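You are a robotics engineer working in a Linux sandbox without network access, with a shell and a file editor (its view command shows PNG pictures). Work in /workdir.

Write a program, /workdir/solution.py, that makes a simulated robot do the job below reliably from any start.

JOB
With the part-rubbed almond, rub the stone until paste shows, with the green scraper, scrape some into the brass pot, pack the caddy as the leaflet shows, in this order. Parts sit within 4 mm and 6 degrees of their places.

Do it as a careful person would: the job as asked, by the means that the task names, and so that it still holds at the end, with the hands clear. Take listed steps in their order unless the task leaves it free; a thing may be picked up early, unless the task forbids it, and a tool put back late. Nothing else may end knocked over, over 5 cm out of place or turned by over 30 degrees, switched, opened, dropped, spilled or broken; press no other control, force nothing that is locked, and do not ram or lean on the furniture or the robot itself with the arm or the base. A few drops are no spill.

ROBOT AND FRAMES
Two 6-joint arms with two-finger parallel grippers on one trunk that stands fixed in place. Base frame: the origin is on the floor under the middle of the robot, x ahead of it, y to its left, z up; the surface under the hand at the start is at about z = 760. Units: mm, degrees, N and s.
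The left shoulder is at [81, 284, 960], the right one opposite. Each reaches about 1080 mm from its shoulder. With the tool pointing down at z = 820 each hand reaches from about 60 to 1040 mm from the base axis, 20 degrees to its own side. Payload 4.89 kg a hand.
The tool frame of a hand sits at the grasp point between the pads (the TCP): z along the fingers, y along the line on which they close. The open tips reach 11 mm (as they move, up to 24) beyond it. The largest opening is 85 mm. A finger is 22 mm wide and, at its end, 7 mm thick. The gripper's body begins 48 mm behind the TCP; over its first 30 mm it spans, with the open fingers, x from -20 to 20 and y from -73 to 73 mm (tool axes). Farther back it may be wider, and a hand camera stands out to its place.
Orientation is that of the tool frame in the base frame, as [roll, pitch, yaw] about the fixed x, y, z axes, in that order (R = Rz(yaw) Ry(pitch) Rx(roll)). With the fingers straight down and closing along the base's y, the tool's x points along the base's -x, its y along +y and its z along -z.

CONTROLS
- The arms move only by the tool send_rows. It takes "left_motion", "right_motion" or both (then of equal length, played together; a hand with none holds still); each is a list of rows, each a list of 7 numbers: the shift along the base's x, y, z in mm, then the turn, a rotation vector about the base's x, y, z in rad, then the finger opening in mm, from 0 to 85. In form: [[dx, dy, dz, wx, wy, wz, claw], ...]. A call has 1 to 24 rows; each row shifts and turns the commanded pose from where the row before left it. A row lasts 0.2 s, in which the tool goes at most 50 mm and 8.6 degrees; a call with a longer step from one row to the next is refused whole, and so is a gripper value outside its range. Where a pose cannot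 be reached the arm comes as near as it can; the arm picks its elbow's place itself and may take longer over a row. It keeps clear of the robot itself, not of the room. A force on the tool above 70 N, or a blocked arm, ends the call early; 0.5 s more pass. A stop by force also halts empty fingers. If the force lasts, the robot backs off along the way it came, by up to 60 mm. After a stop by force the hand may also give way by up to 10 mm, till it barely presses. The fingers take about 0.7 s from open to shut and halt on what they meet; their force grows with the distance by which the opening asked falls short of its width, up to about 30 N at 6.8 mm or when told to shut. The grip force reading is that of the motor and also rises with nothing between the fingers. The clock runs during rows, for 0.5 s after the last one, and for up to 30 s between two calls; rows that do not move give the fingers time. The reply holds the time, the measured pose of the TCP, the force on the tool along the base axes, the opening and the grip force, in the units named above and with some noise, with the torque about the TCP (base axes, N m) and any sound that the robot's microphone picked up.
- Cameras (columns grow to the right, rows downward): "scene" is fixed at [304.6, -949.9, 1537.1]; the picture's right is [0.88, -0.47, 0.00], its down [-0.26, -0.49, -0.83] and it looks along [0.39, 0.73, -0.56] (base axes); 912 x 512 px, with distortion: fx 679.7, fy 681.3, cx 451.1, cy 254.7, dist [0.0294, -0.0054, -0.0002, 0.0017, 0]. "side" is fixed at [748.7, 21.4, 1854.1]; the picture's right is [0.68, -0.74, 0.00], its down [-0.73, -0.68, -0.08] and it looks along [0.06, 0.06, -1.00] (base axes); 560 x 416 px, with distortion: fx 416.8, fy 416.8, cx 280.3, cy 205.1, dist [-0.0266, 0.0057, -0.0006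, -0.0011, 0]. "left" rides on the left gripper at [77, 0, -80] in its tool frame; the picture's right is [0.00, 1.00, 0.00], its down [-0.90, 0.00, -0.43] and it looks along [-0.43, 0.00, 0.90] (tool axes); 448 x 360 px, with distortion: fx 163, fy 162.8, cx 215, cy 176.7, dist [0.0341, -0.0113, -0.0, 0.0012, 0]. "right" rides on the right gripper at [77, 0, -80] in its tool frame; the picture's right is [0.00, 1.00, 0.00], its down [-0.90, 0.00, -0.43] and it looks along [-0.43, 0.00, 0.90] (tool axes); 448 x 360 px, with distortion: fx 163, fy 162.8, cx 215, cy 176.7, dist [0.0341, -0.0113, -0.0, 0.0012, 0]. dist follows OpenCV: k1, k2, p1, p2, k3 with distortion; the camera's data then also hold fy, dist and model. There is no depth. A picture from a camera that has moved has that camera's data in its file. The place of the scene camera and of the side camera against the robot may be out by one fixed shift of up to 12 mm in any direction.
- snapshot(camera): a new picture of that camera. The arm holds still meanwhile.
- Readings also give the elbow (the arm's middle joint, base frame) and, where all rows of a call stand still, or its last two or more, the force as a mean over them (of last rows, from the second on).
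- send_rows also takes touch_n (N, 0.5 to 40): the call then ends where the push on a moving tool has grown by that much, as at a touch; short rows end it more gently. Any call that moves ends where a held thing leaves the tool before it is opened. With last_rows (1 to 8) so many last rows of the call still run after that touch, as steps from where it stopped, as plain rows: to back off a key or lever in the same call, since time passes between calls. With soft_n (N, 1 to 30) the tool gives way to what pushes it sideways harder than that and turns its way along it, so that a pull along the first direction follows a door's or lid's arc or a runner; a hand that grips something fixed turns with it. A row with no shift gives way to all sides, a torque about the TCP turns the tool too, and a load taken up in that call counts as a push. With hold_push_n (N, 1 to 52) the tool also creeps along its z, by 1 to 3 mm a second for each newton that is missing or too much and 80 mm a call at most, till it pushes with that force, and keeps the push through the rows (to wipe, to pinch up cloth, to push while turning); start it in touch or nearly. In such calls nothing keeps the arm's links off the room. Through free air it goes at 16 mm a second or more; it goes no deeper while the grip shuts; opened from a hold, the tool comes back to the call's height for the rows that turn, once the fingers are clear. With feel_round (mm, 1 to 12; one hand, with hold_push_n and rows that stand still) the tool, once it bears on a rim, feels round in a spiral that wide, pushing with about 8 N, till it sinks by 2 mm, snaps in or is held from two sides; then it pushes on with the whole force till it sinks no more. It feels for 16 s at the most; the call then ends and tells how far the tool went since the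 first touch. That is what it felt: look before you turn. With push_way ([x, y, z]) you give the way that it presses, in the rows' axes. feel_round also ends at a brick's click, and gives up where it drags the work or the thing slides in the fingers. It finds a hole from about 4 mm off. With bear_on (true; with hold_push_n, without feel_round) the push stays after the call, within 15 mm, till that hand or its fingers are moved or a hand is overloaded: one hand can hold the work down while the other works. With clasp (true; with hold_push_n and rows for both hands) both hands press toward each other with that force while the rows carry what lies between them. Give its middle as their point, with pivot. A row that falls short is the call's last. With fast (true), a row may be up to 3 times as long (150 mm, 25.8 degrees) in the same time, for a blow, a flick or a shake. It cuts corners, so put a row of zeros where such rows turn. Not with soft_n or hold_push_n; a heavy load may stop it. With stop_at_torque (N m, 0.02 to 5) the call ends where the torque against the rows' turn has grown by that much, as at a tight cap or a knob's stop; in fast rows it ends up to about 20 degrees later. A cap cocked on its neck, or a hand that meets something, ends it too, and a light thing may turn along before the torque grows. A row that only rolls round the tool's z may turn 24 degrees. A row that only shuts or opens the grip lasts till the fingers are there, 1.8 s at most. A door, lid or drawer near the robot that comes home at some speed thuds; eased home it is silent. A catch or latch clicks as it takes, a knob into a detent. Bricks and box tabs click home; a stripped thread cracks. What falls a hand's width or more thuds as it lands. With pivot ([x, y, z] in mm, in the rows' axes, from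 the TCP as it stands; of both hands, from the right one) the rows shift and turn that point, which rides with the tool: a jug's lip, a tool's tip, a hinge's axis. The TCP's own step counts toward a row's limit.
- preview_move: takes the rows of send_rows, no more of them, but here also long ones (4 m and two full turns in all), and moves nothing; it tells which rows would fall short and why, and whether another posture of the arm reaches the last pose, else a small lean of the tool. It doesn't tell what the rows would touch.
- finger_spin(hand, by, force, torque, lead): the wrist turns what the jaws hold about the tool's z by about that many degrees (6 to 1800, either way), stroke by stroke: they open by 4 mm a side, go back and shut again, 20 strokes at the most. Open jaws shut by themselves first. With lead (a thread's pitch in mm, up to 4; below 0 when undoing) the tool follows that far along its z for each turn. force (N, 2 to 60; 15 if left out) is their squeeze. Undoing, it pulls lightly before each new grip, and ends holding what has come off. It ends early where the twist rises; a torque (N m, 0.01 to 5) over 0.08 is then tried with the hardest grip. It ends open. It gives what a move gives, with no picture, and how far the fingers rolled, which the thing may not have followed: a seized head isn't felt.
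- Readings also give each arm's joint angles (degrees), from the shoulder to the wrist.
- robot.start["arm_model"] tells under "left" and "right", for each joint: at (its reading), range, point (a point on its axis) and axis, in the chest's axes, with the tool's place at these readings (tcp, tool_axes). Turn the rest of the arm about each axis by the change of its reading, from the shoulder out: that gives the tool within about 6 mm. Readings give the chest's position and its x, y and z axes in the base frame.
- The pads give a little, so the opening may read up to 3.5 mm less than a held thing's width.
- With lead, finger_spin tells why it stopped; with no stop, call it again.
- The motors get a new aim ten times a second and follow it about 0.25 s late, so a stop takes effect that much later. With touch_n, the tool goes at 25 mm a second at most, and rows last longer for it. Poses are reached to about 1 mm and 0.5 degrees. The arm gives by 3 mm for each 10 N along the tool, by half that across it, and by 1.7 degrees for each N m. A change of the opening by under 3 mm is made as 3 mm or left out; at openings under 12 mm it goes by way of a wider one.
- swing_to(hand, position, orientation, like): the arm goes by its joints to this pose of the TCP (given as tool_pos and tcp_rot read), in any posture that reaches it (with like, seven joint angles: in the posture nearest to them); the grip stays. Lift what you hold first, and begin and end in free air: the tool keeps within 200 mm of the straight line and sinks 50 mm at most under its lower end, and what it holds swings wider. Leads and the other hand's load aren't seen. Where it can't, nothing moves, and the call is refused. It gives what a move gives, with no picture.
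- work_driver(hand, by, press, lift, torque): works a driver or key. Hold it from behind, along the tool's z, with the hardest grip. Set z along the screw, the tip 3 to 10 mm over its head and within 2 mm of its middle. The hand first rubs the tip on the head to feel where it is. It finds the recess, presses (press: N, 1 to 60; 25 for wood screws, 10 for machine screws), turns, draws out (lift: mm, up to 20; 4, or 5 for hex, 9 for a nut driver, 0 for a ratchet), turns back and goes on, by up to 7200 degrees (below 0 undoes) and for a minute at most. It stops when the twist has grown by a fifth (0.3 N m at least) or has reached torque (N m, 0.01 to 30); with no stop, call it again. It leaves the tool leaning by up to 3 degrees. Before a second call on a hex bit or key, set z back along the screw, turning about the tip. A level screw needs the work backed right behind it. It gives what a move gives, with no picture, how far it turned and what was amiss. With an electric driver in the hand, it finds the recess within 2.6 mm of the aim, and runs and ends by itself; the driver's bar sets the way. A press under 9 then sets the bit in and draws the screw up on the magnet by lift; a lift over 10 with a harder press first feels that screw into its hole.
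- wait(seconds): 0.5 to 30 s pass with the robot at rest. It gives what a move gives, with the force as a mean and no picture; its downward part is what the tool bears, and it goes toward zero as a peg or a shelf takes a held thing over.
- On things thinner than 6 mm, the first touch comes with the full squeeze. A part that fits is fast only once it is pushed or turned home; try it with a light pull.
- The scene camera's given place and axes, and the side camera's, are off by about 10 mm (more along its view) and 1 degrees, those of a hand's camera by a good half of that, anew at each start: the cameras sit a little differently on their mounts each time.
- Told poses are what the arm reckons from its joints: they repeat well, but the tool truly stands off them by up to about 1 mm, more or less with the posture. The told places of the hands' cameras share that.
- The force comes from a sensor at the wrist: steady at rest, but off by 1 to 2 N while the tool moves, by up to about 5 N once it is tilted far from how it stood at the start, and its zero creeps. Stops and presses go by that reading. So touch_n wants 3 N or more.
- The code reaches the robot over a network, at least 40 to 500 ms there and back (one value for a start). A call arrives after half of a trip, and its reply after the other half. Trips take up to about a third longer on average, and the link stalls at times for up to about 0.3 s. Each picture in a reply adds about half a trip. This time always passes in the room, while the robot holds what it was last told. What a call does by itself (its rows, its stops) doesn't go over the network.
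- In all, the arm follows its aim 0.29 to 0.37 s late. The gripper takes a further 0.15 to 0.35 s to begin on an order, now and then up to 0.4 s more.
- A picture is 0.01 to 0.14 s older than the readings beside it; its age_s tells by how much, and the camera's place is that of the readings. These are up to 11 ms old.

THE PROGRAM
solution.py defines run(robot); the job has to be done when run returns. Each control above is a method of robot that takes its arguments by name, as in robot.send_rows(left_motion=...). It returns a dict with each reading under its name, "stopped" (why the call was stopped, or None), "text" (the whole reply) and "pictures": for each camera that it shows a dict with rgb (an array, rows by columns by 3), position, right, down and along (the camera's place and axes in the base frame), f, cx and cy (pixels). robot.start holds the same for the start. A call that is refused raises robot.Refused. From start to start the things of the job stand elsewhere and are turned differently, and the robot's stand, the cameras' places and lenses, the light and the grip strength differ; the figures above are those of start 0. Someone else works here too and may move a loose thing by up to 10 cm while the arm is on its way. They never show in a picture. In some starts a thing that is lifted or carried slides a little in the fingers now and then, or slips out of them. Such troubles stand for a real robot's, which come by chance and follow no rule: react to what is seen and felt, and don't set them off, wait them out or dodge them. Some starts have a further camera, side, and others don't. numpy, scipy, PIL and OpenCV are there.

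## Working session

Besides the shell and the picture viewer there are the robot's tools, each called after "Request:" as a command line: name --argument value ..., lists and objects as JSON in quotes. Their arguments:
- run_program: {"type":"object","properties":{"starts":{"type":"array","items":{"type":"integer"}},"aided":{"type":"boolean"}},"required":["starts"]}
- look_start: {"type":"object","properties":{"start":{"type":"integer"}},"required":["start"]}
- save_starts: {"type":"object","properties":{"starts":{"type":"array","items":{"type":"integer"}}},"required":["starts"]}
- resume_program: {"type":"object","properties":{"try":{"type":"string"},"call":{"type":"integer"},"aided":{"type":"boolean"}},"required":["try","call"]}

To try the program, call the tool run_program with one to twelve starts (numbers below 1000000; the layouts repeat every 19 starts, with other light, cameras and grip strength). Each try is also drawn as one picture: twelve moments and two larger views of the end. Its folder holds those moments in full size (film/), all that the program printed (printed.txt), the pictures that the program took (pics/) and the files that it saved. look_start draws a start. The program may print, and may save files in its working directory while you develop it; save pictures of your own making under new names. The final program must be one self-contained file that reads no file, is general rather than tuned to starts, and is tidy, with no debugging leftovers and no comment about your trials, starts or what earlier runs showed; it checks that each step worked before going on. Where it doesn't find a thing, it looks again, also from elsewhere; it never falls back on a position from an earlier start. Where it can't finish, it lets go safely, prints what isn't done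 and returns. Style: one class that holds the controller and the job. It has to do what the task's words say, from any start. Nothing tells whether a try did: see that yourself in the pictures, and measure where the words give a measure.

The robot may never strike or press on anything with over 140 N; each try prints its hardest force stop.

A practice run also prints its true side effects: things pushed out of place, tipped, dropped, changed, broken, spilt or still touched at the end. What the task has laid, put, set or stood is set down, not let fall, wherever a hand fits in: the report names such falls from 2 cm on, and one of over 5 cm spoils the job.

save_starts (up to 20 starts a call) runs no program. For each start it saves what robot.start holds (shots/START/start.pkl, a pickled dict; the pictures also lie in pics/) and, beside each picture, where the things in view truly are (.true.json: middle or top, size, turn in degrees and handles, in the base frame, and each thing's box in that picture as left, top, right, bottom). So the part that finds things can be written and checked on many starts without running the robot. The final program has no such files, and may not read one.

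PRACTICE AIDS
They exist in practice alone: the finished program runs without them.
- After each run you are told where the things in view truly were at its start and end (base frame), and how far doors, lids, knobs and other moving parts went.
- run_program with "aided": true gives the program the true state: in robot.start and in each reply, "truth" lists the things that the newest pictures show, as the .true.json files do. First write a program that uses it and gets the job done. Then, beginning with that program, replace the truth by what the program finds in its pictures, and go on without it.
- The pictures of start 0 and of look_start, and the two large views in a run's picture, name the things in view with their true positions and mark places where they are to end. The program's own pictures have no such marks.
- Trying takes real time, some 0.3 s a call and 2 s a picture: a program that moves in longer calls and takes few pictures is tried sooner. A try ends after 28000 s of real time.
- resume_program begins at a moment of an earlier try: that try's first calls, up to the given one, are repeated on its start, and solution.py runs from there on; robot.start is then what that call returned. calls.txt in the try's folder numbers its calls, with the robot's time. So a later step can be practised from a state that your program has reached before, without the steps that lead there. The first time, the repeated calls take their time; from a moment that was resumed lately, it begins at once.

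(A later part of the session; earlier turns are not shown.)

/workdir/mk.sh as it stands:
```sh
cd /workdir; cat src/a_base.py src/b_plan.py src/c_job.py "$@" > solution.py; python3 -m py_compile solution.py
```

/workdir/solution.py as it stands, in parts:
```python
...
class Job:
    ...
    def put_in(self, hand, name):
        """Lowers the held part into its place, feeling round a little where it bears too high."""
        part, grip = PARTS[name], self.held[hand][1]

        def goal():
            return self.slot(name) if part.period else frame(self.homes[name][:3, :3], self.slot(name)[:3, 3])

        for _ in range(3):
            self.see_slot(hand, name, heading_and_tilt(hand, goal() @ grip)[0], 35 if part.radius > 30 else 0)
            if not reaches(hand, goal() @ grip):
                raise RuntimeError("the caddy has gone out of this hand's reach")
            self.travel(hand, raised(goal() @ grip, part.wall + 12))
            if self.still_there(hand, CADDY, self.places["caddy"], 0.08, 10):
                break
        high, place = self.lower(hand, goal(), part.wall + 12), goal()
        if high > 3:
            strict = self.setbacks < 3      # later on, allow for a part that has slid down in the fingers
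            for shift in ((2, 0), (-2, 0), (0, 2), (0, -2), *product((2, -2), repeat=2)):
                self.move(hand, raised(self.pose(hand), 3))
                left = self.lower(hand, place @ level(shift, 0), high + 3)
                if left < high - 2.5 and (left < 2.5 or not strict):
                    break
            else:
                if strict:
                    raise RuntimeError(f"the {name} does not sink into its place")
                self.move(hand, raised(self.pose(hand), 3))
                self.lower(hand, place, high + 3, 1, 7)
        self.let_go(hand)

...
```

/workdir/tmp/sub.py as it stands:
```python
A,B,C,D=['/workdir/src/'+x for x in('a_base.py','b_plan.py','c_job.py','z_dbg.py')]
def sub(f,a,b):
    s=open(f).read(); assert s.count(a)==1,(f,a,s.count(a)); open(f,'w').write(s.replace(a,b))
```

Request:
run_program --starts '[3008,49,14,24,320,311,30,10,53,2013]' --aided true

```text
start 3008: the program ran to its end; ended at 280 s after 165 calls; force stops 0; side effects: none; picture: runs/089_start3008/film.png
truly, at the start (base frame, mm): part-rubbed almond middle [886.0, -241.0, 779.0], turned 152.0 degrees; rubbing stone middle [887.0, -227.0, 769.0], turned -86.0 degrees; green scraper middle [631.0, -20.0, 767.0], turned -6.0 degrees; brass pot middle [791.0, -370.0, 773.0], turned -94.0 degrees; teak caddy middle [604.0, -221.0, 769.0], turned -60.0 degrees; face-pack spatula middle [614.0, -547.0, 764.0], turned 13.0 degrees; sandalwood stick middle [644.0, 42.0, 768.0], turned -158.0 degrees; turmeric root middle [692.0, 118.0, 767.0], turned -23.0 degrees; nutmeg middle [660.0, 177.0, 769.0], turned -11.0 degrees; pot lid middle [628.0, -462.0, 773.0], turned -88.0 degrees; almond middle [790.0, 132.0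, 764.0], turned 26.0 degrees; almond middle [775.0, -14.0, 764.0], turned -54.0 degrees; almond middle [814.0, 48.0, 768.0], turned 101.0 degrees; wide steel bowl middle [829.0, 43.0, 776.0], turned -94.0 degrees; almond middle [833.0, 59.0, 768.0], turned 76.0 degrees; almond middle [829.0, 29.0, 768.0], turned -74.0 degrees
truly, at the end (base frame, mm): part-rubbed almond middle [886.0, -241.0, 779.0], turned 152.0 degrees; rubbing stone middle [887.0, -227.0, 769.0], turned -86.0 degrees; green scraper middle [566.0, -153.0, 777.0], turned -60.0 degrees; brass pot middle [670.0, -308.0, 783.0], turned -98.0 degrees; teak caddy middle [604.0, -221.0, 769.0], turned -60.0 degrees; face-pack spatula middle [601.0, -135.0, 774.0], turned -60.0 degrees; sandalwood stick middle [524.0, -156.0, 778.0], turned 120.0 degrees; turmeric root middle [576.0, -243.0, 777.0], turned -60.0 degrees; nutmeg middle [648.0, -241.0, 779.0], turned -60.0 degrees; pot lid middle [669.0, -308.0, 803.0], turned -87.0 degrees; right table drawer middle [623.0, -534.0, 645.0], slid to 0.0 (shut 0.0, open 300.0); small steel bowl middle [795.0, -486.0, 775.0], turned -94.0 degrees; teaspoon middle [796.0, -616.0, 767.0], turned -8.0 degrees; lid middle [836.0, -704.0, 800.0], turned -94.0 degrees; little glass jar middle [836.0, -704.0, 781.0], turned -94.0 degrees
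truly, parts that move: right table drawer slides from 0 (shut) to 300 (open) mm: 0 at the start, 0 to 0 on the way, 0 at the end

start 49: the program ran to its end; ended at 290 s after 159 calls; force stops 0; side effects: none; picture: runs/089_start49/film.png
truly, at the start (base frame, mm): part-rubbed almond middle [850.0, 43.0, 779.0], turned -173.0 degrees; rubbing stone middle [843.0, 56.0, 769.0], turned -51.0 degrees; green scraper middle [520.0, 149.0, 767.0], turned -153.0 degrees; brass pot middle [737.0, -158.0, 773.0], turned -104.0 degrees; teak caddy middle [603.0, -62.0, 769.0], turned -88.0 degrees; face-pack spatula middle [651.0, -345.0, 764.0], turned 8.0 degrees; sandalwood stick middle [560.0, 254.0, 768.0], turned -163.0 degrees; turmeric root middle [599.0, 316.0, 767.0], turned -17.0 degrees; nutmeg middle [592.0, 366.0, 769.0], turned -10.0 degrees; pot lid middle [688.0, -268.0, 773.0], turned -71.0 degrees; almond middle [689.0, 350.0, 764.0], turned 37.0 degrees; almond middle [701.0, 203.0, 764.0], turned -43.0 degrees; almond middle [728.0, 271.0, 768.0], turned 112.0 degrees; wide steel bowl middle [744.0, 270.0, 776.0], turned -83.0 degrees; almond middle [745.0, 286.0, 768.0], turned 87.0 degrees; almond middle [746.0, 256.0, 768.0], turned -63.0 degrees
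truly, at the end (base frame, mm): part-rubbed almond middle [850.0, 43.0, 779.0], turned -173.0 degrees; rubbing stone middle [843.0, 56.0, 769.0], turned -51.0 degrees; green scraper middle [603.0, 17.0, 777.0], turned -88.0 degrees; brass pot middle [619.0, -169.0, 783.0], turned -103.0 degrees; teak caddy middle [603.0, -62.0, 769.0], turned -88.0 degrees; face-pack spatula middle [642.0, 14.0, 774.0], turned -88.0 degrees; sandalwood stick middle [563.0, 32.0, 778.0], turned 92.0 degrees; turmeric root middle [567.0, -68.0, 777.0], turned -88.0 degrees; nutmeg middle [633.0, -101.0, 779.0], turned -89.0 degrees; pot lid middle [619.0, -170.0, 803.0], turned -71.0 degrees; hand mirror middle [701.0, 592.0, 766.0], turned -75.0 degrees; almond middle [689.0, 350.0, 764.0], turned 37.0 degrees

start 14: the program ran to its end; ended at 293 s after 163 calls; force stops 0; side effects: none; picture: runs/089_start14/film.png
truly, at the start (base frame, mm): part-rubbed almond middle [924.0, -33.0, 779.0], turned 116.0 degrees; rubbing stone middle [934.0, -22.0, 769.0], turned -122.0 degrees; green scraper middle [645.0, 119.0, 767.0], turned 168.0 degrees; brass pot middle [808.0, -229.0, 773.0], turned -96.0 degrees; teak caddy middle [675.0, -73.0, 769.0], turned -89.0 degrees; face-pack spatula middle [703.0, -404.0, 764.0], turned 4.0 degrees; sandalwood stick middle [652.0, 184.0, 768.0], turned 178.0 degrees; turmeric root middle [688.0, 270.0, 767.0], turned 11.0 degrees; nutmeg middle [720.0, 310.0, 769.0], turned 12.0 degrees; pot lid middle [703.0, -315.0, 773.0], turned -95.0 degrees; almond middle [811.0, 292.0, 764.0], turned 32.0 degrees; almond middle [843.0, 210.0, 768.0], turned 107.0 degrees; almond middle [810.0, 145.0, 764.0], turned -48.0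 degrees; wide steel bowl middle [858.0, 207.0, 776.0], turned -88.0 degrees; almond middle [861.0, 223.0, 768.0], turned 82.0 degrees; almond middle [859.0, 193.0, 768.0], turned -68.0 degrees
truly, at the end (base frame, mm): part-rubbed almond middle [924.0, -33.0, 779.0], turned 116.0 degrees; rubbing stone middle [934.0, -22.0, 769.0], turned -122.0 degrees; green scraper middle [677.0, 6.0, 777.0], turned -91.0 degrees; brass pot middle [688.0, -181.0, 783.0], turned -92.0 degrees; teak caddy middle [675.0, -73.0, 769.0], turned -89.0 degrees; face-pack spatula middle [714.0, 2.0, 774.0], turned -89.0 degrees; sandalwood stick middle [635.0, 22.0, 778.0], turned 91.0 degrees; turmeric root middle [638.0, -77.0, 777.0], turned -89.0 degrees; nutmeg middle [704.0, -113.0, 779.0], turned -90.0 degrees; pot lid middle [689.0, -181.0, 803.0], turned -95.0 degrees
trouble 135 the scraper slipped out of the fingers

start 24: the program ran to its end; ended at 266 s after 167 calls; force stops 0; side effects: none; picture: runs/089_start24/film.png
truly, at the start (base frame, mm): part-rubbed almond middle [900.0, -176.0, 779.0], turned 122.0 degrees; rubbing stone middle [908.0, -164.0, 769.0], turned -116.0 degrees; green scraper middle [720.0, 11.0, 767.0], turned 1.0 degrees; brass pot middle [804.0, -363.0, 773.0], turned -68.0 degrees; teak caddy middle [628.0, -182.0, 769.0], turned 105.0 degrees; face-pack spatula middle [598.0, -519.0, 764.0], turned 154.0 degrees; sandalwood stick middle [699.0, 73.0, 768.0], turned -21.0 degrees; turmeric root middle [741.0, 133.0, 767.0], turned 7.0 degrees; nutmeg middle [696.0, 188.0, 769.0], turned -30.0 degrees; pot lid middle [688.0, -416.0, 773.0], turned -111.0 degrees; small steel bowl middle [817.0, -458.0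, 775.0], turned -96.0 degrees; teaspoon middle [814.0, -588.0, 767.0], turned -10.0 degrees; lid middle [850.0, -677.0, 800.0], turned -96.0 degrees; little glass jar middle [850.0, -677.0, 781.0], turned -96.0 degrees; almond middle [834.0, 160.0, 764.0], turned 24.0 degrees; almond middle [813.0, 14.0, 764.0], turned -56.0 degrees
truly, at the end (base frame, mm): part-rubbed almond middle [900.0, -176.0, 779.0], turned 122.0 degrees; rubbing stone middle [908.0, -164.0, 769.0], turned -116.0 degrees; green scraper middle [647.0, -258.0, 777.0], turned 106.0 degrees; brass pot middle [587.0, -80.0, 783.0], turned -73.0 degrees; teak caddy middle [628.0, -182.0, 769.0], turned 105.0 degrees; face-pack spatula middle [608.0, -263.0, 774.0], turned 106.0 degrees; sandalwood stick middle [689.0, -262.0, 778.0], turned 105.0 degrees; turmeric root middle [662.0, -167.0, 777.0], turned 106.0 degrees; nutmeg middle [590.0, -150.0, 779.0], turned 104.0 degrees; pot lid middle [588.0, -80.0, 803.0], turned -111.0 degrees; right table drawer middle [644.0, -501.0, 645.0], slid to 0.0 (shut 0.0, open 300.0); teaspoon middle [814.0, -588.0, 767.0], turned -10.0 degrees; small steel bowl middle [817.0, -458.0, 775.0], turned -96.0 degrees; lid middle [850.0, -677.0, 800.0], turned -96.0 degrees; little glass jar middle [850.0, -677.0, 781.0], turned -96.0 degrees
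truly, parts that move: right table drawer slides from 0 (shut) to 300 (open) mm: 0 at the start, 0 to 0 on the way, 0 at the end

start 320: the program ran to its end; ended at 384 s after 225 calls; force stops 0; side effects: none; picture: runs/089_start320/film.png
truly, at the start (base frame, mm): part-rubbed almond middle [932.0, -37.0, 779.0], turned 136.0 degrees; rubbing stone middle [937.0, -23.0, 769.0], turned -102.0 degrees; green scraper middle [684.0, 168.0, 767.0], turned 6.0 degrees; brass pot middle [832.0, -174.0, 773.0], turned -98.0 degrees; teak caddy middle [709.0, -25.0, 769.0], turned -87.0 degrees; face-pack spatula middle [728.0, -348.0, 764.0], turned 178.0 degrees; sandalwood stick middle [717.0, 234.0, 768.0], turned 22.0 degrees; turmeric root middle [744.0, 306.0, 767.0], turned 9.0 degrees; nutmeg middle [682.0, 335.0, 769.0], turned 18.0 degrees; pot lid middle [733.0, -227.0, 773.0], turned -93.0 degrees; almond middle [818.0, 183.0, 764.0], turned -50.0 degrees; almond middle [822.0, 331.0, 764.0], turned 30.0 degrees; almond middle [852.0, 248.0, 768.0], turned 105.0 degrees; wide steel bowl middle [867.0, 245.0, 776.0], turned -90.0 degrees; almond middle [868.0, 231.0, 768.0], turned -70.0 degrees; almond middle [870.0, 261.0, 768.0], turned 80.0 degrees
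truly, at the end (base frame, mm): part-rubbed almond middle [932.0, -37.0, 779.0], turned 136.0 degrees; rubbing stone middle [937.0, -23.0, 769.0], turned -102.0 degrees; green scraper middle [708.0, 54.0, 777.0], turned -87.0 degrees; brass pot middle [726.0, -132.0, 783.0], turned -99.0 degrees; teak caddy middle [709.0, -26.0, 769.0], turned -87.0 degrees; face-pack spatula middle [748.0, 50.0, 774.0], turned -87.0 degrees; sandalwood stick middle [667.0, 71.0, 778.0], turned -87.0 degrees; turmeric root middle [673.0, -30.0, 777.0], turned -87.0 degrees; nutmeg middle [739.0, -63.0, 779.0], turned -88.0 degrees; pot lid middle [726.0, -132.0, 803.0], turned -93.0 degrees
trouble 195 the spatula does not sink into its place

start 311: the program ran to its end; ended at 335 s after 212 calls; force stops 0; side effects: none; picture: runs/089_start311/film.png
truly, at the start (base frame, mm): part-rubbed almond middle [909.0, -246.0, 779.0], turned 129.0 degrees; rubbing stone middle [916.0, -234.0, 769.0], turned -109.0 degrees; green scraper middle [667.0, 4.0, 767.0], turned -3.0 degrees; brass pot middle [844.0, -373.0, 773.0], turned -104.0 degrees; teak caddy middle [655.0, -200.0, 769.0], turned -127.0 degrees; face-pack spatula middle [645.0, -519.0, 764.0], turned -169.0 degrees; sandalwood stick middle [694.0, 57.0, 768.0], turned 150.0 degrees; turmeric root middle [708.0, 131.0, 767.0], turned 19.0 degrees; nutmeg middle [736.0, 189.0, 769.0], turned -18.0 degrees; pot lid middle [703.0, -422.0, 773.0], turned -95.0 degrees; small steel bowl middle [831.0, -475.0, 775.0], turned -96.0 degrees; almond middle [854.0, 142.0, 764.0], turned 24.0 degrees; right table drawer middle [658.0, -516.0, 645.0], slid to 0.0 (shut 0.0, open 300.0); almond middle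 [833.0, -4.0, 764.0], turned -56.0 degrees
truly, at the end (base frame, mm): part-rubbed almond middle [909.0, -246.0, 779.0], turned 129.0 degrees; rubbing stone middle [916.0, -234.0, 769.0], turned -109.0 degrees; green scraper middle [702.0, -141.0, 777.0], turned -127.0 degrees; brass pot middle [598.0, -296.0, 783.0], turned -101.0 degrees; teak caddy middle [653.0, -202.0, 769.0], turned -127.0 degrees; face-pack spatula middle [731.0, -167.0, 774.0], turned -127.0 degrees; sandalwood stick middle [681.0, -104.0, 778.0], turned 53.0 degrees; turmeric root middle [621.0, -183.0, 777.0], turned -126.0 degrees; nutmeg middle [652.0, -251.0, 779.0], turned -128.0 degrees; pot lid middle [598.0, -296.0, 803.0], turned -95.0 degrees; right table drawer middle [658.0, -516.0, 645.0], slid to 0.0 (shut 0.0, open 300.0); small steel bowl middle [831.0, -475.0, 775.0], turned -96.0 degrees; teaspoon middle [827.0, -606.0, 767.0], turned -10.0 degrees
truly, parts that move: right table drawer slides from 0 (shut) to 300 (open) mm: 0 at the start, 0 to 0 on the way, 0 at the end
trouble 64 the pot does not sink into its place

start 30: the program ran to its end; ended at 383 s after 211 calls; force stops 0; side effects: none; picture: runs/089_start30/film.png
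truly, at the start (base frame, mm): part-rubbed almond middle [850.0, 43.0, 779.0], turned -173.0 degrees; rubbing stone middle [843.0, 56.0, 769.0], turned -51.0 degrees; green scraper middle [520.0, 149.0, 767.0], turned -153.0 degrees; brass pot middle [737.0, -158.0, 773.0], turned -104.0 degrees; teak caddy middle [603.0, -62.0, 769.0], turned -88.0 degrees; face-pack spatula middle [651.0, -345.0, 764.0], turned 8.0 degrees; sandalwood stick middle [560.0, 254.0, 768.0], turned -163.0 degrees; turmeric root middle [599.0, 316.0, 767.0], turned -17.0 degrees; nutmeg middle [592.0, 366.0, 769.0], turned -10.0 degrees; pot lid middle [688.0, -268.0, 773.0], turned -71.0 degrees; almond middle [701.0, 203.0, 764.0], turned -43.0 degrees; almond middle [728.0, 271.0, 768.0], turned 112.0 degrees; almond middle [689.0, 350.0, 764.0], turned 37.0 degrees; wide steel bowl middle [744.0, 270.0, 776.0], turned -83.0 degrees; almond middle [746.0, 256.0, 768.0], turned -63.0 degrees; almond middle [745.0, 286.0, 768.0], turned 87.0 degrees
truly, at the end (base frame, mm): part-rubbed almond middle [850.0, 43.0, 779.0], turned -173.0 degrees; rubbing stone middle [843.0, 56.0, 769.0], turned -51.0 degrees; green scraper middle [602.0, 16.0, 777.0], turned -88.0 degrees; brass pot middle [619.0, -169.0, 783.0], turned -103.0 degrees; teak caddy middle [603.0, -62.0, 769.0], turned -88.0 degrees; face-pack spatula middle [642.0, 14.0, 774.0], turned -88.0 degrees; sandalwood stick middle [563.0, 33.0, 778.0], turned 92.0 degrees; turmeric root middle [567.0, -68.0, 777.0], turned -88.0 degrees; nutmeg middle [633.0, -101.0, 779.0], turned -90.0 degrees; pot lid middle [619.0, -170.0, 803.0], turned -71.0 degrees; hand mirror middle [701.0, 592.0, 766.0], turned -75.0 degrees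; almond middle [689.0, 350.0, 764.0], turned 37.0 degrees
truly, parts that move: left table drawer slides from 0 (shut) to 300 (open) mm: 0 at the start, 0 to 0 on the way, 0 at the end
trouble 165 the scraper does not sink into its place

start 10: the program ran to its end; ended at 276 s after 169 calls; force stops 0; side effects: none; picture: runs/089_start10/film.png
truly, at the start (base frame, mm): part-rubbed almond middle [846.0, -130.0, 779.0], turned 137.0 degrees; rubbing stone middle [851.0, -116.0, 769.0], turned -101.0 degrees; green scraper middle [667.0, 83.0, 767.0], turned -9.0 degrees; brass pot middle [816.0, -266.0, 773.0], turned -95.0 degrees; teak caddy middle [616.0, -126.0, 769.0], turned -111.0 degrees; face-pack spatula middle [676.0, -447.0, 764.0], turned 173.0 degrees; sandalwood stick middle [605.0, 152.0, 768.0], turned 31.0 degrees; turmeric root middle [657.0, 216.0, 767.0], turned -3.0 degrees; nutmeg middle [669.0, 285.0, 769.0], turned 5.0 degrees; pot lid middle [664.0, -343.0, 773.0], turned -95.0 degrees; almond middle [768.0, 248.0, 764.0], turned 30.0 degrees; almond middle [763.0, 100.0, 764.0], turned -50.0 degrees; small steel bowl middle [816.0, -368.0, 775.0], turned -90.0 degrees; almond middle [798.0, 165.0, 768.0], turned 105.0 degrees; wide steel bowl middle [813.0, 162.0, 776.0], turned -90.0 degrees; almond middle [814.0, 147.0, 768.0], turned -70.0 degrees
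truly, at the end (base frame, mm): part-rubbed almond middle [846.0, -130.0, 779.0], turned 137.0 degrees; rubbing stone middle [851.0, -116.0, 769.0], turned -101.0 degrees; green scraper middle [646.0, -53.0, 777.0], turned -111.0 degrees; brass pot middle [589.0, -231.0, 783.0], turned -95.0 degrees; teak caddy middle [616.0, -126.0, 769.0], turned -111.0 degrees; face-pack spatula middle [681.0, -70.0, 774.0], turned -111.0 degrees; sandalwood stick middle [616.0, -23.0, 778.0], turned -111.0 degrees; turmeric root middle [579.0, -117.0, 777.0], turned -110.0 degrees; nutmeg middle [627.0, -173.0, 779.0], turned -112.0 degrees; pot lid middle [589.0, -232.0, 803.0], turned -94.0 degrees; right table drawer middle [648.0, -429.0, 645.0], slid to 0.0 (shut 0.0, open 300.0); hand mirror middle [807.0, 486.0, 766.0], turned -82.0 degrees; lid middle [871.0, -583.0, 800.0], turned -90.0 degrees
truly, parts that move: right table drawer slides from 0 (shut) to 300 (open) mm: 0 at the start, 0 to 0 on the way, 0 at the end

start 53: the program ran to its end; ended at 330 s after 173 calls; force stops 0; side effects: none; picture: runs/089_start53/film.png
truly, at the start (base frame, mm): part-rubbed almond middle [853.0, -51.0, 779.0], turned 141.0 degrees; rubbing stone middle [857.0, -37.0, 769.0], turned -97.0 degrees; green scraper middle [602.0, 102.0, 767.0], turned -179.0 degrees; brass pot middle [791.0, -256.0, 773.0], turned -93.0 degrees; teak caddy middle [673.0, -91.0, 769.0], turned -92.0 degrees; face-pack spatula middle [603.0, -411.0, 764.0], turned -61.0 degrees; sandalwood stick middle [693.0, 171.0, 768.0], turned 13.0 degrees; turmeric root middle [692.0, 232.0, 767.0], turned -21.0 degrees; nutmeg middle [677.0, 284.0, 769.0], turned -14.0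 degrees; pot lid middle [631.0, -293.0, 773.0], turned -86.0 degrees; almond middle [787.0, 278.0, 764.0], turned 27.0 degrees; almond middle [774.0, 131.0, 764.0], turned -53.0 degrees; almond middle [812.0, 194.0, 768.0], turned 102.0 degrees; wide steel bowl middle [827.0, 189.0, 776.0], turned -93.0 degrees; almond middle [827.0, 175.0, 768.0], turned -73.0 degrees; almond middle [831.0, 205.0, 768.0], turned 77.0 degrees
truly, at the end (base frame, mm): part-rubbed almond middle [853.0, -51.0, 779.0], turned 141.0 degrees; rubbing stone middle [857.0, -37.0, 769.0], turned -97.0 degrees; green scraper middle [679.0, -14.0, 777.0], turned -93.0 degrees; brass pot middle [681.0, -199.0, 783.0], turned -93.0 degrees; teak caddy middle [673.0, -91.0, 769.0], turned -92.0 degrees; face-pack spatula middle [717.0, -18.0, 774.0], turned -92.0 degrees; sandalwood stick middle [640.0, 5.0, 778.0], turned -93.0 degrees; turmeric root middle [636.0, -95.0, 777.0], turned -93.0 degrees; nutmeg middle [700.0, -132.0, 779.0], turned -94.0 degrees; pot lid middle [681.0, -200.0, 803.0], turned -86.0 degrees; sponge middle [801.0, -715.0, 776.0]; lid middle [848.0, -557.0, 800.0], turned -93.0 degrees; right table drawer middle [633.0, -392.0, 645.0], slid to 0.0 (shut 0.0, open 300.0); little glass jar middle [848.0, -557.0, 781.0], turned -93.0 degrees; teaspoon middle [807.0, -470.0, 767.0], turned -7.0 degrees
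truly, parts that move: right table drawer slides from 0 (shut) to 300 (open) mm: 0 at the start, 0 to 0 on the way, 0 at the end

start 2013: the program ran to its end; ended at 341 s after 188 calls; force stops 0; side effects: none; picture: runs/089_start2013/film.png
truly, at the start (base frame, mm): part-rubbed almond middle [904.0, -157.0, 779.0], turned 144.0 degrees; rubbing stone middle [908.0, -142.0, 769.0], turned -94.0 degrees; green scraper middle [713.0, 49.0, 767.0], turned 1.0 degrees; brass pot middle [876.0, -283.0, 773.0], turned -103.0 degrees; teak caddy middle [720.0, -130.0, 769.0], turned -87.0 degrees; face-pack spatula middle [720.0, -485.0, 764.0], turned -96.0 degrees; sandalwood stick middle [734.0, 108.0, 768.0], turned 149.0 degrees; turmeric root middle [728.0, 168.0, 767.0], turned -7.0 degrees; nutmeg middle [735.0, 241.0, 769.0], turned -13.0 degrees; pot lid middle [724.0, -365.0, 773.0], turned -100.0 degrees; almond middle [823.0, 65.0, 764.0], turned -49.0 degrees; almond middle [826.0, 212.0, 764.0], turned 31.0 degrees; small steel bowl middle [881.0, -403.0, 775.0], turned -89.0 degrees; almond middle [857.0, 130.0, 768.0], turned 106.0 degrees; wide steel bowl middle [872.0, 127.0, 776.0], turned -89.0 degrees; almond middle [873.0, 113.0, 768.0], turned -69.0 degrees
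truly, at the end (base frame, mm): part-rubbed almond middle [904.0, -157.0, 779.0], turned 144.0 degrees; rubbing stone middle [908.0, -142.0, 769.0], turned -94.0 degrees; green scraper middle [719.0, -53.0, 777.0], turned -88.0 degrees; brass pot middle [737.0, -237.0, 783.0], turned -103.0 degrees; teak caddy middle [720.0, -130.0, 769.0], turned -87.0 degrees; face-pack spatula middle [759.0, -53.0, 774.0], turned -87.0 degrees; sandalwood stick middle [679.0, -35.0, 778.0], turned 92.0 degrees; turmeric root middle [684.0, -136.0, 777.0], turned -87.0 degrees; nutmeg middle [751.0, -170.0, 779.0], turned -88.0 degrees; pot lid middle [737.0, -237.0, 803.0], turned -99.0 degrees; right table drawer middle [714.0, -466.0, 645.0], slid to 0.0 (shut 0.0, open 300.0)
truly, parts that move: right table drawer slides from 0 (shut) to 300 (open) mm: 0 at the start, 0 to 0 on the way, 0 at the end
trouble 134 the scraper slipped out of the fingers
```

```bash
cd /workdir; for f in runs/089_*/log.txt; do echo "== $f"; awk '/\] pack \[.turmeric/{p=1} /\] pack \[.sandal/{p=0} p' $f | grep -E "^     |PACKED|in hand|high" | awk '{ if ($0 ~ /^     /) {n=split($0,a,"]"); printf "%s |", a[n]} else print $0 }' | cut -c1-220; done
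```

```text
== runs/089_start10/log.txt
 28.4 0.1  | 14.0 4.4  |  in hand turmeric off [-0.6  0.2] yaw 0.4 foot -0.5 tilt 1
 14.0 4.4 touch |  high -0.4
  PACKED turmeric off [ 0.9 -0.8] yaw 1.0 foot 0.0 tilt 0
== runs/089_start14/log.txt
 27.7 0.1  | 14.4 2.2  |  in hand turmeric off [0.6 0.7] yaw 0.4 foot -0.2 tilt 0
 14.4 2.8 touch |  high -0.4
  PACKED turmeric off [-0.6 -0.1] yaw 0.0 foot 0.0 tilt 0
== runs/089_start2013/log.txt
 27.6 0.0  | 14.0 3.7  |  in hand turmeric off [ 0.6 -0.7] yaw -0.5 foot -0.9 tilt 1
 14.0 3.3 touch |  high -0.6
  PACKED turmeric off [0.1 0.7] yaw 0.0 foot 0.0 tilt 0
== runs/089_start24/log.txt
 28.4 0.1  | 14.3 2.5  |  in hand turmeric off [-0.6 -0.3] yaw 0.0 foot -0.5 tilt 1
 14.3 3.0  | 14.3 2.9  | 14.3 2.8 touch |  high -0.1
  PACKED turmeric off [1.7 0.3] yaw 1.0 foot 0.0 tilt 0
== runs/089_start30/log.txt
 28.5 0.0  | 14.0 4.9  |  in hand turmeric off [1.3 0.1] yaw 0.2 foot -1.5 tilt 3
 14.0 4.1  | 14.0 4.0  | 14.0 3.7 touch |  high -0.9
  PACKED turmeric off [0.7 0.8] yaw 0.0 foot 0.0 tilt 0
== runs/089_start3008/log.txt
 27.6 0.0  | 14.1 3.1  |  in hand turmeric off [ 0.4 -0. ] yaw 0.9 foot 0.0 tilt 0
 14.1 3.5 touch |  high -0.4
  PACKED turmeric off [1.1 1.8] yaw 0.0 foot 0.0 tilt 0
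== runs/089_start311/log.txt
 27.5 0.0  | 14.0 3.3  |  in hand turmeric off [-0.2 -0.3] yaw 0.7 foot 0.1 tilt 0
 14.0 3.6 touch |  high -1.4
  PACKED turmeric off [0.1 0. ] yaw 1.0 foot 0.0 tilt 0
== runs/089_start320/log.txt
 28.0 0.0  | 14.4 1.8  | 28.0 0.1  | 14.0 3.6  |  in hand turmeric off [-0.1  0.3] yaw 0.5 foot -0.0 tilt 0
 14.0 3.3  | 14.0 3.6  | 14.0 4.2 touch |  high -0.2
  PACKED turmeric off [-1.9 -0.2] yaw 0.0 foot 0.0 tilt 0
== runs/089_start49/log.txt
 28.4 0.1  | 14.0 2.2 touch |  in hand turmeric off [0.4 0.6] yaw 0.1 foot 0.1 tilt 0
 14.0 2.1  | 14.0 2.4  | 14.0 2.1 touch |  high -1.2
  PACKED turmeric off [0.7 0.8] yaw 0.0 foot 0.0 tilt 0
== runs/089_start53/log.txt
 28.1 0.0  | 14.5 2.0  |  in hand turmeric off [ 0.8 -0.3] yaw -0.3 foot -0.1 tilt 0
 14.5 2.2  | 14.5 2.8  | 13.9 2.7 touch |  high -1.0
  PACKED turmeric off [1.3 0.2] yaw -1.0 foot 0.0 tilt 0
```

```bash
cd /workdir; awk '/\] pack \[.spatula/{p=1} p' runs/089_start320/log.txt | cut -c1-130 | head -60;  awk '/\] pack \[.pot/{p=1} /\] pack \[.lid/{p=0} p' runs/089_start311/log.txt | grep -v "^     " | cut -c1-130 | head -40; awk '/\] pack \[.scraper/{p=1} /\] pack \[.spat/{p=0} p' runs/089_start30/log.txt | grep -v "^     " | cut -c1-130 | head -40
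```

```text
[147 t249] pack ['spatula']
[147 t249] pick ['spatula']
  found 150 spatula off [ 1.2 -0.7] yaw -0.7 foot 0.0 tilt 0 
     153 [737.2, -348.8, 785.7] [-0.2, 0.4, -0.2] 25.2 0.1 
     154 [737.2, -348.8, 785.8] [-0.2, 0.4, 0.0] 10.8 17.9 
   take True
   160 caddy off [-1.2 -1.3] yaw -0.3 foot 0.0 tilt 0
  in hand spatula off [ 0.2 -0.8] yaw -0.5 foot -2.9 tilt 1
     163 [746.1, 59.6, 813.3] [-0.2, 0.3, -0.7] 10.8 17.8 
     164 [746.5, 58.3, 814.8] [-0.2, 0.3, -0.4] 10.8 17.5 
     165 [746.4, 58.5, 799.0] [-0.5, 0.2, 0.3] 10.8 17.6 touch
  high 3.2
  in hand spatula off [ 0.6 -1.1] yaw -0.5 foot -3.0 tilt 1
     167 [746.7, 57.3, 801.7] [-0.6, 1.3, -0.2] 10.8 18.2 
     168 [746.9, 57.5, 797.4] [-0.5, 0.6, 0.4] 10.8 17.6 touch
  high 1.6
  in hand spatula off [ 0.4 -0.5] yaw -0.1 foot -1.7 tilt 0
     170 [746.5, 60.3, 802.5] [-0.5, -0.1, -0.5] 10.8 17.1 
     171 [746.7, 61.3, 801.5] [-0.6, 0.4, -0.2] 10.8 17.8 
     172 [747.0, 61.3, 797.5] [-0.3, 0.3, 0.2] 10.8 17.8 touch
  high 1.7
  in hand spatula off [ 0.2 -0.4] yaw 0.4 foot -1.7 tilt 0
     174 [748.1, 59.6, 801.6] [-1.5, 0.7, -0.3] 10.8 17.8 
     175 [748.2, 58.0, 802.0] [-1.5, 0.6, -0.9] 10.8 17.2 
     176 [748.2, 58.6, 797.7] [-1.1, 0.8, 0.7] 11.2 17.5 touch
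  high 1.9
  in hand spatula off [ 0.7 -0.8] yaw -0.4 foot -1.6 tilt 0
     178 [745.2, 59.0, 801.9] [-0.1, 0.4, -0.4] 11.2 18.1 
     179 [744.6, 58.9, 802.4] [1.2, -0.6, -0.6] 10.8 18.0 
     180 [744.9, 59.2, 797.7] [-0.2, 0.0, 1.0] 10.8 17.6 touch
  high 1.9
  in hand spatula off [ 0.8 -0.2] yaw 0.1 foot -1.6 tilt 0
     182 [748.5, 57.5, 801.8] [-0.7, 1.0, -0.1] 10.8 17.8 
     183 [748.4, 57.4, 797.3] [-0.1, 0.0, 0.1] 10.8 17.6 touch
  high 1.5
  in hand spatula off [ 0.3 -0.6] yaw -0.4 foot -1.6 tilt 0
     185 [744.6, 56.7, 802.1] [-0.1, 0.5, -0.7] 10.8 17.8 
     186 [744.7, 56.9, 802.0] [0.0, 1.0, -0.3] 10.8 17.8 
     187 [744.7, 57.2, 797.6] [-0.1, -0.2, 0.3] 10.8 17.6 touch
  high 1.8
  in hand spatula off [-0.1 -0.5] yaw -0.1 foot -1.6 tilt 0
     189 [748.8, 60.6, 801.7] [-1.2, 0.0, -0.1] 10.8 17.6 
     190 [748.1, 61.6, 802.0] [-1.6, 0.4, -0.1] 11.2 17.4 
     191 [748.2, 61.3, 797.4] [-0.6, 0.6, 1.1] 11.2 17.7 touch
  high 1.6
  in hand spatula off [ 0.6 -0.6] yaw 0.3 foot -1.7 tilt 0
     193 [744.7, 60.7, 801.2] [0.4, 0.0, -0.5] 10.8 18.0 
     194 [744.6, 61.0, 802.3] [0.4, 0.5, 0.1] 10.8 17.5 
     195 [744.4, 60.8, 797.5] [0.0, 0.4, -0.3] 10.8 17.5 touch
  high 1.7
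  FAIL 195 the spatula does not sink into its place
[195 t322] set_down ['right']
  in hand spatula off [ 1.2 -0.5] yaw 0.1 foot -2.4 tilt 1
     199 [736.7, -349.0, 811.3] [-0.4, 0.4, -0.3] 10.8 17.4 
     200 [737.0, -349.0, 787.8] [-0.2, 0.4, 0.3] 10.8 17.8 touch
  high 2.0
[204 t344] pack ['spatula']
[204 t344] pick ['spatula']
  found 206 spatula off [ 0.6 -0.6] yaw -0.3 foot 0.0 tilt 0 
     210 [736.4, -348.8, 786.2] [0.0, 0.5, 0.0] 24.8 0.1 
[21 t41] pack ['pot']
[21 t41] pick ['pot']
  found 25 pot off [-0.4  0.8] yaw -104.0 foot 0.0 tilt 0 
   take True
   32 caddy off [-0.  -0.2] yaw -0.3 foot 0.0 tilt 0
  in hand pot off [-1.   0.2] yaw -101.8 foot -5.3 tilt 0
  high 4.8
  in hand pot off [-0.2  0.1] yaw -101.3 foot -4.8 tilt 0
  high 4.9
  in hand pot off [-0.5  0.1] yaw -101.8 foot -4.7 tilt 0
  high 4.9
  in hand pot off [-1.   0.3] yaw -101.3 foot -4.9 tilt 0
  high 4.9
  in hand pot off [-0.8  0.6] yaw -100.9 foot -4.9 tilt 0
  high 5.0
  in hand pot off [-0.2  0.5] yaw -100.9 foot -4.8 tilt 0
  high 5.0
  in hand pot off [-0.1  0.2] yaw -101.9 foot -4.9 tilt 0
  high 4.7
  in hand pot off [-0.4 -0. ] yaw -100.9 foot -4.9 tilt 0
  high 4.9
  in hand pot off [-1.1  0.1] yaw -100.9 foot -4.3 tilt 0
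  high 4.7
  FAIL 64 the pot does not sink into its place
[64 t93] set_down ['right']
  in hand pot off [-0.9  0.7] yaw -100.9 foot -4.4 tilt 0
  high 4.7
[73 t111] pack ['pot']
[73 t111] pick ['pot']
  found 75 pot off [-0.5  0.1] yaw -101.0 foot 0.0 tilt 0 
   take True
   83 caddy off [ 0.1 -0.3] yaw -0.1 foot 0.0 tilt 0
  in hand pot off [-0.6  0.5] yaw -101.4 foot -0.0 tilt 0
  high 0.2
   sits True
   check True
  PACKED pot off [0.2 0.6] yaw 26.0 foot 0.0 tilt 0
[123 t232] pack ['scraper']
[123 t232] pick ['scraper']
  found 125 scraper off [-0.5 -0.2] yaw 0.0 foot 0.0 tilt 0 
   take True
   133 caddy off [-0.3 -0.3] yaw 0.2 foot 0.0 tilt 0
  in hand scraper off [-0.2  0.2] yaw 0.0 foot -3.9 tilt 2
  high 3.9
  in hand scraper off [-0.6  0.4] yaw 0.0 foot -4.1 tilt 2
  high 6.2
  in hand scraper off [ 0.  -0.2] yaw 0.2 foot -4.5 tilt 2
  high 3.9
  in hand scraper off [-0.4  0.4] yaw 0.1 foot -4.0 tilt 1
  high 3.6
  in hand scraper off [0.2 0.4] yaw 0.1 foot -3.8 tilt 2
  high 3.8
  in hand scraper off [-0.7 -0.4] yaw 0.1 foot -4.1 tilt 2
  high 3.7
  in hand scraper off [-0.3 -0.3] yaw 0.1 foot -3.7 tilt 1
  high 3.6
  in hand scraper off [-0.3 -0. ] yaw 0.1 foot -3.7 tilt 1
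  high 3.3
  in hand scraper off [0.  0.4] yaw 0.1 foot -3.7 tilt 1
  high 3.6
  FAIL 165 the scraper does not sink into its place
[165 t293] set_down ['left']
  in hand scraper off [-0.3 -0.4] yaw -0.3 foot -3.9 tilt 1
  high 3.2
[173 t310] pack ['scraper']
[173 t310] pick ['scraper']
  found 175 scraper off [-0.6 -0.1] yaw 0.2 foot 0.0 tilt 0 
   take True
   182 caddy off [-0.5 -0.4] yaw 0.2 foot 0.0 tilt 0
  in hand scraper off [-0.2  0.3] yaw 0.0 foot 0.2 tilt 0
  high 0.1
   sits True
   check True
  PACKED scraper off [ 0.  -0.3] yaw 0.0 foot 0.0 tilt 0
```

```bash
cd /workdir/tmp; cat > e90.py <<'E'
from sub import *
sub(C,'if left < high - 2.5 and (left < 2.5 or not strict):','if left < 2.3 or (left < high - 2.5 and not strict):')
E
python3 e90.py; cd ..; sh mk.sh; cp solution.py tmp/build_090.py; diff tmp/build_079.py solution.py; python3 -m pyflakes solution.py 2>&1 | head
```

```text
194c194
<                      sure=(0.65, 0.45), width=14, shut=11.3, hold=0, tips=1.8, slot=(4, -37, 10), wall=6),
---
>                      sure=(0.65, 0.45), width=14, shut=12.8, hold=0, tips=1.8, slot=(4, -37, 10), wall=6),
782c782
<     def grips(self, hand, width):
---
>     def grips(self, hand, width, least=1.0):
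784c784
<         return -8 < self.readings[hand + "_finger_gap"] - width < 5 and self.readings[hand + "_gripper_force"] > 1.5
---
>         return -8 < self.readings[hand + "_finger_gap"] - width < 5 and self.readings[hand + "_gripper_force"] > least
1112,1114c1112,1114
<         for opening in (part.shut, max(part.shut - 1.5, 0)):
<             self.grip(hand, opening)
<             if self.grips(hand, part.width):
---
>         for tighter in np.arange(0, 3, 0.5):    # what is brittle gets no more squeeze than holds it
>             self.grip(hand, max(part.shut - tighter, 0))
>             if self.grips(hand, part.width, 1.9):
1423c1423
<                 if left < high - 2.5 and (left < 2.5 or not strict):
---
>                 if left < 2.3 or (left < high - 2.5 and not strict):
python3.13: No module named pyflakes
```

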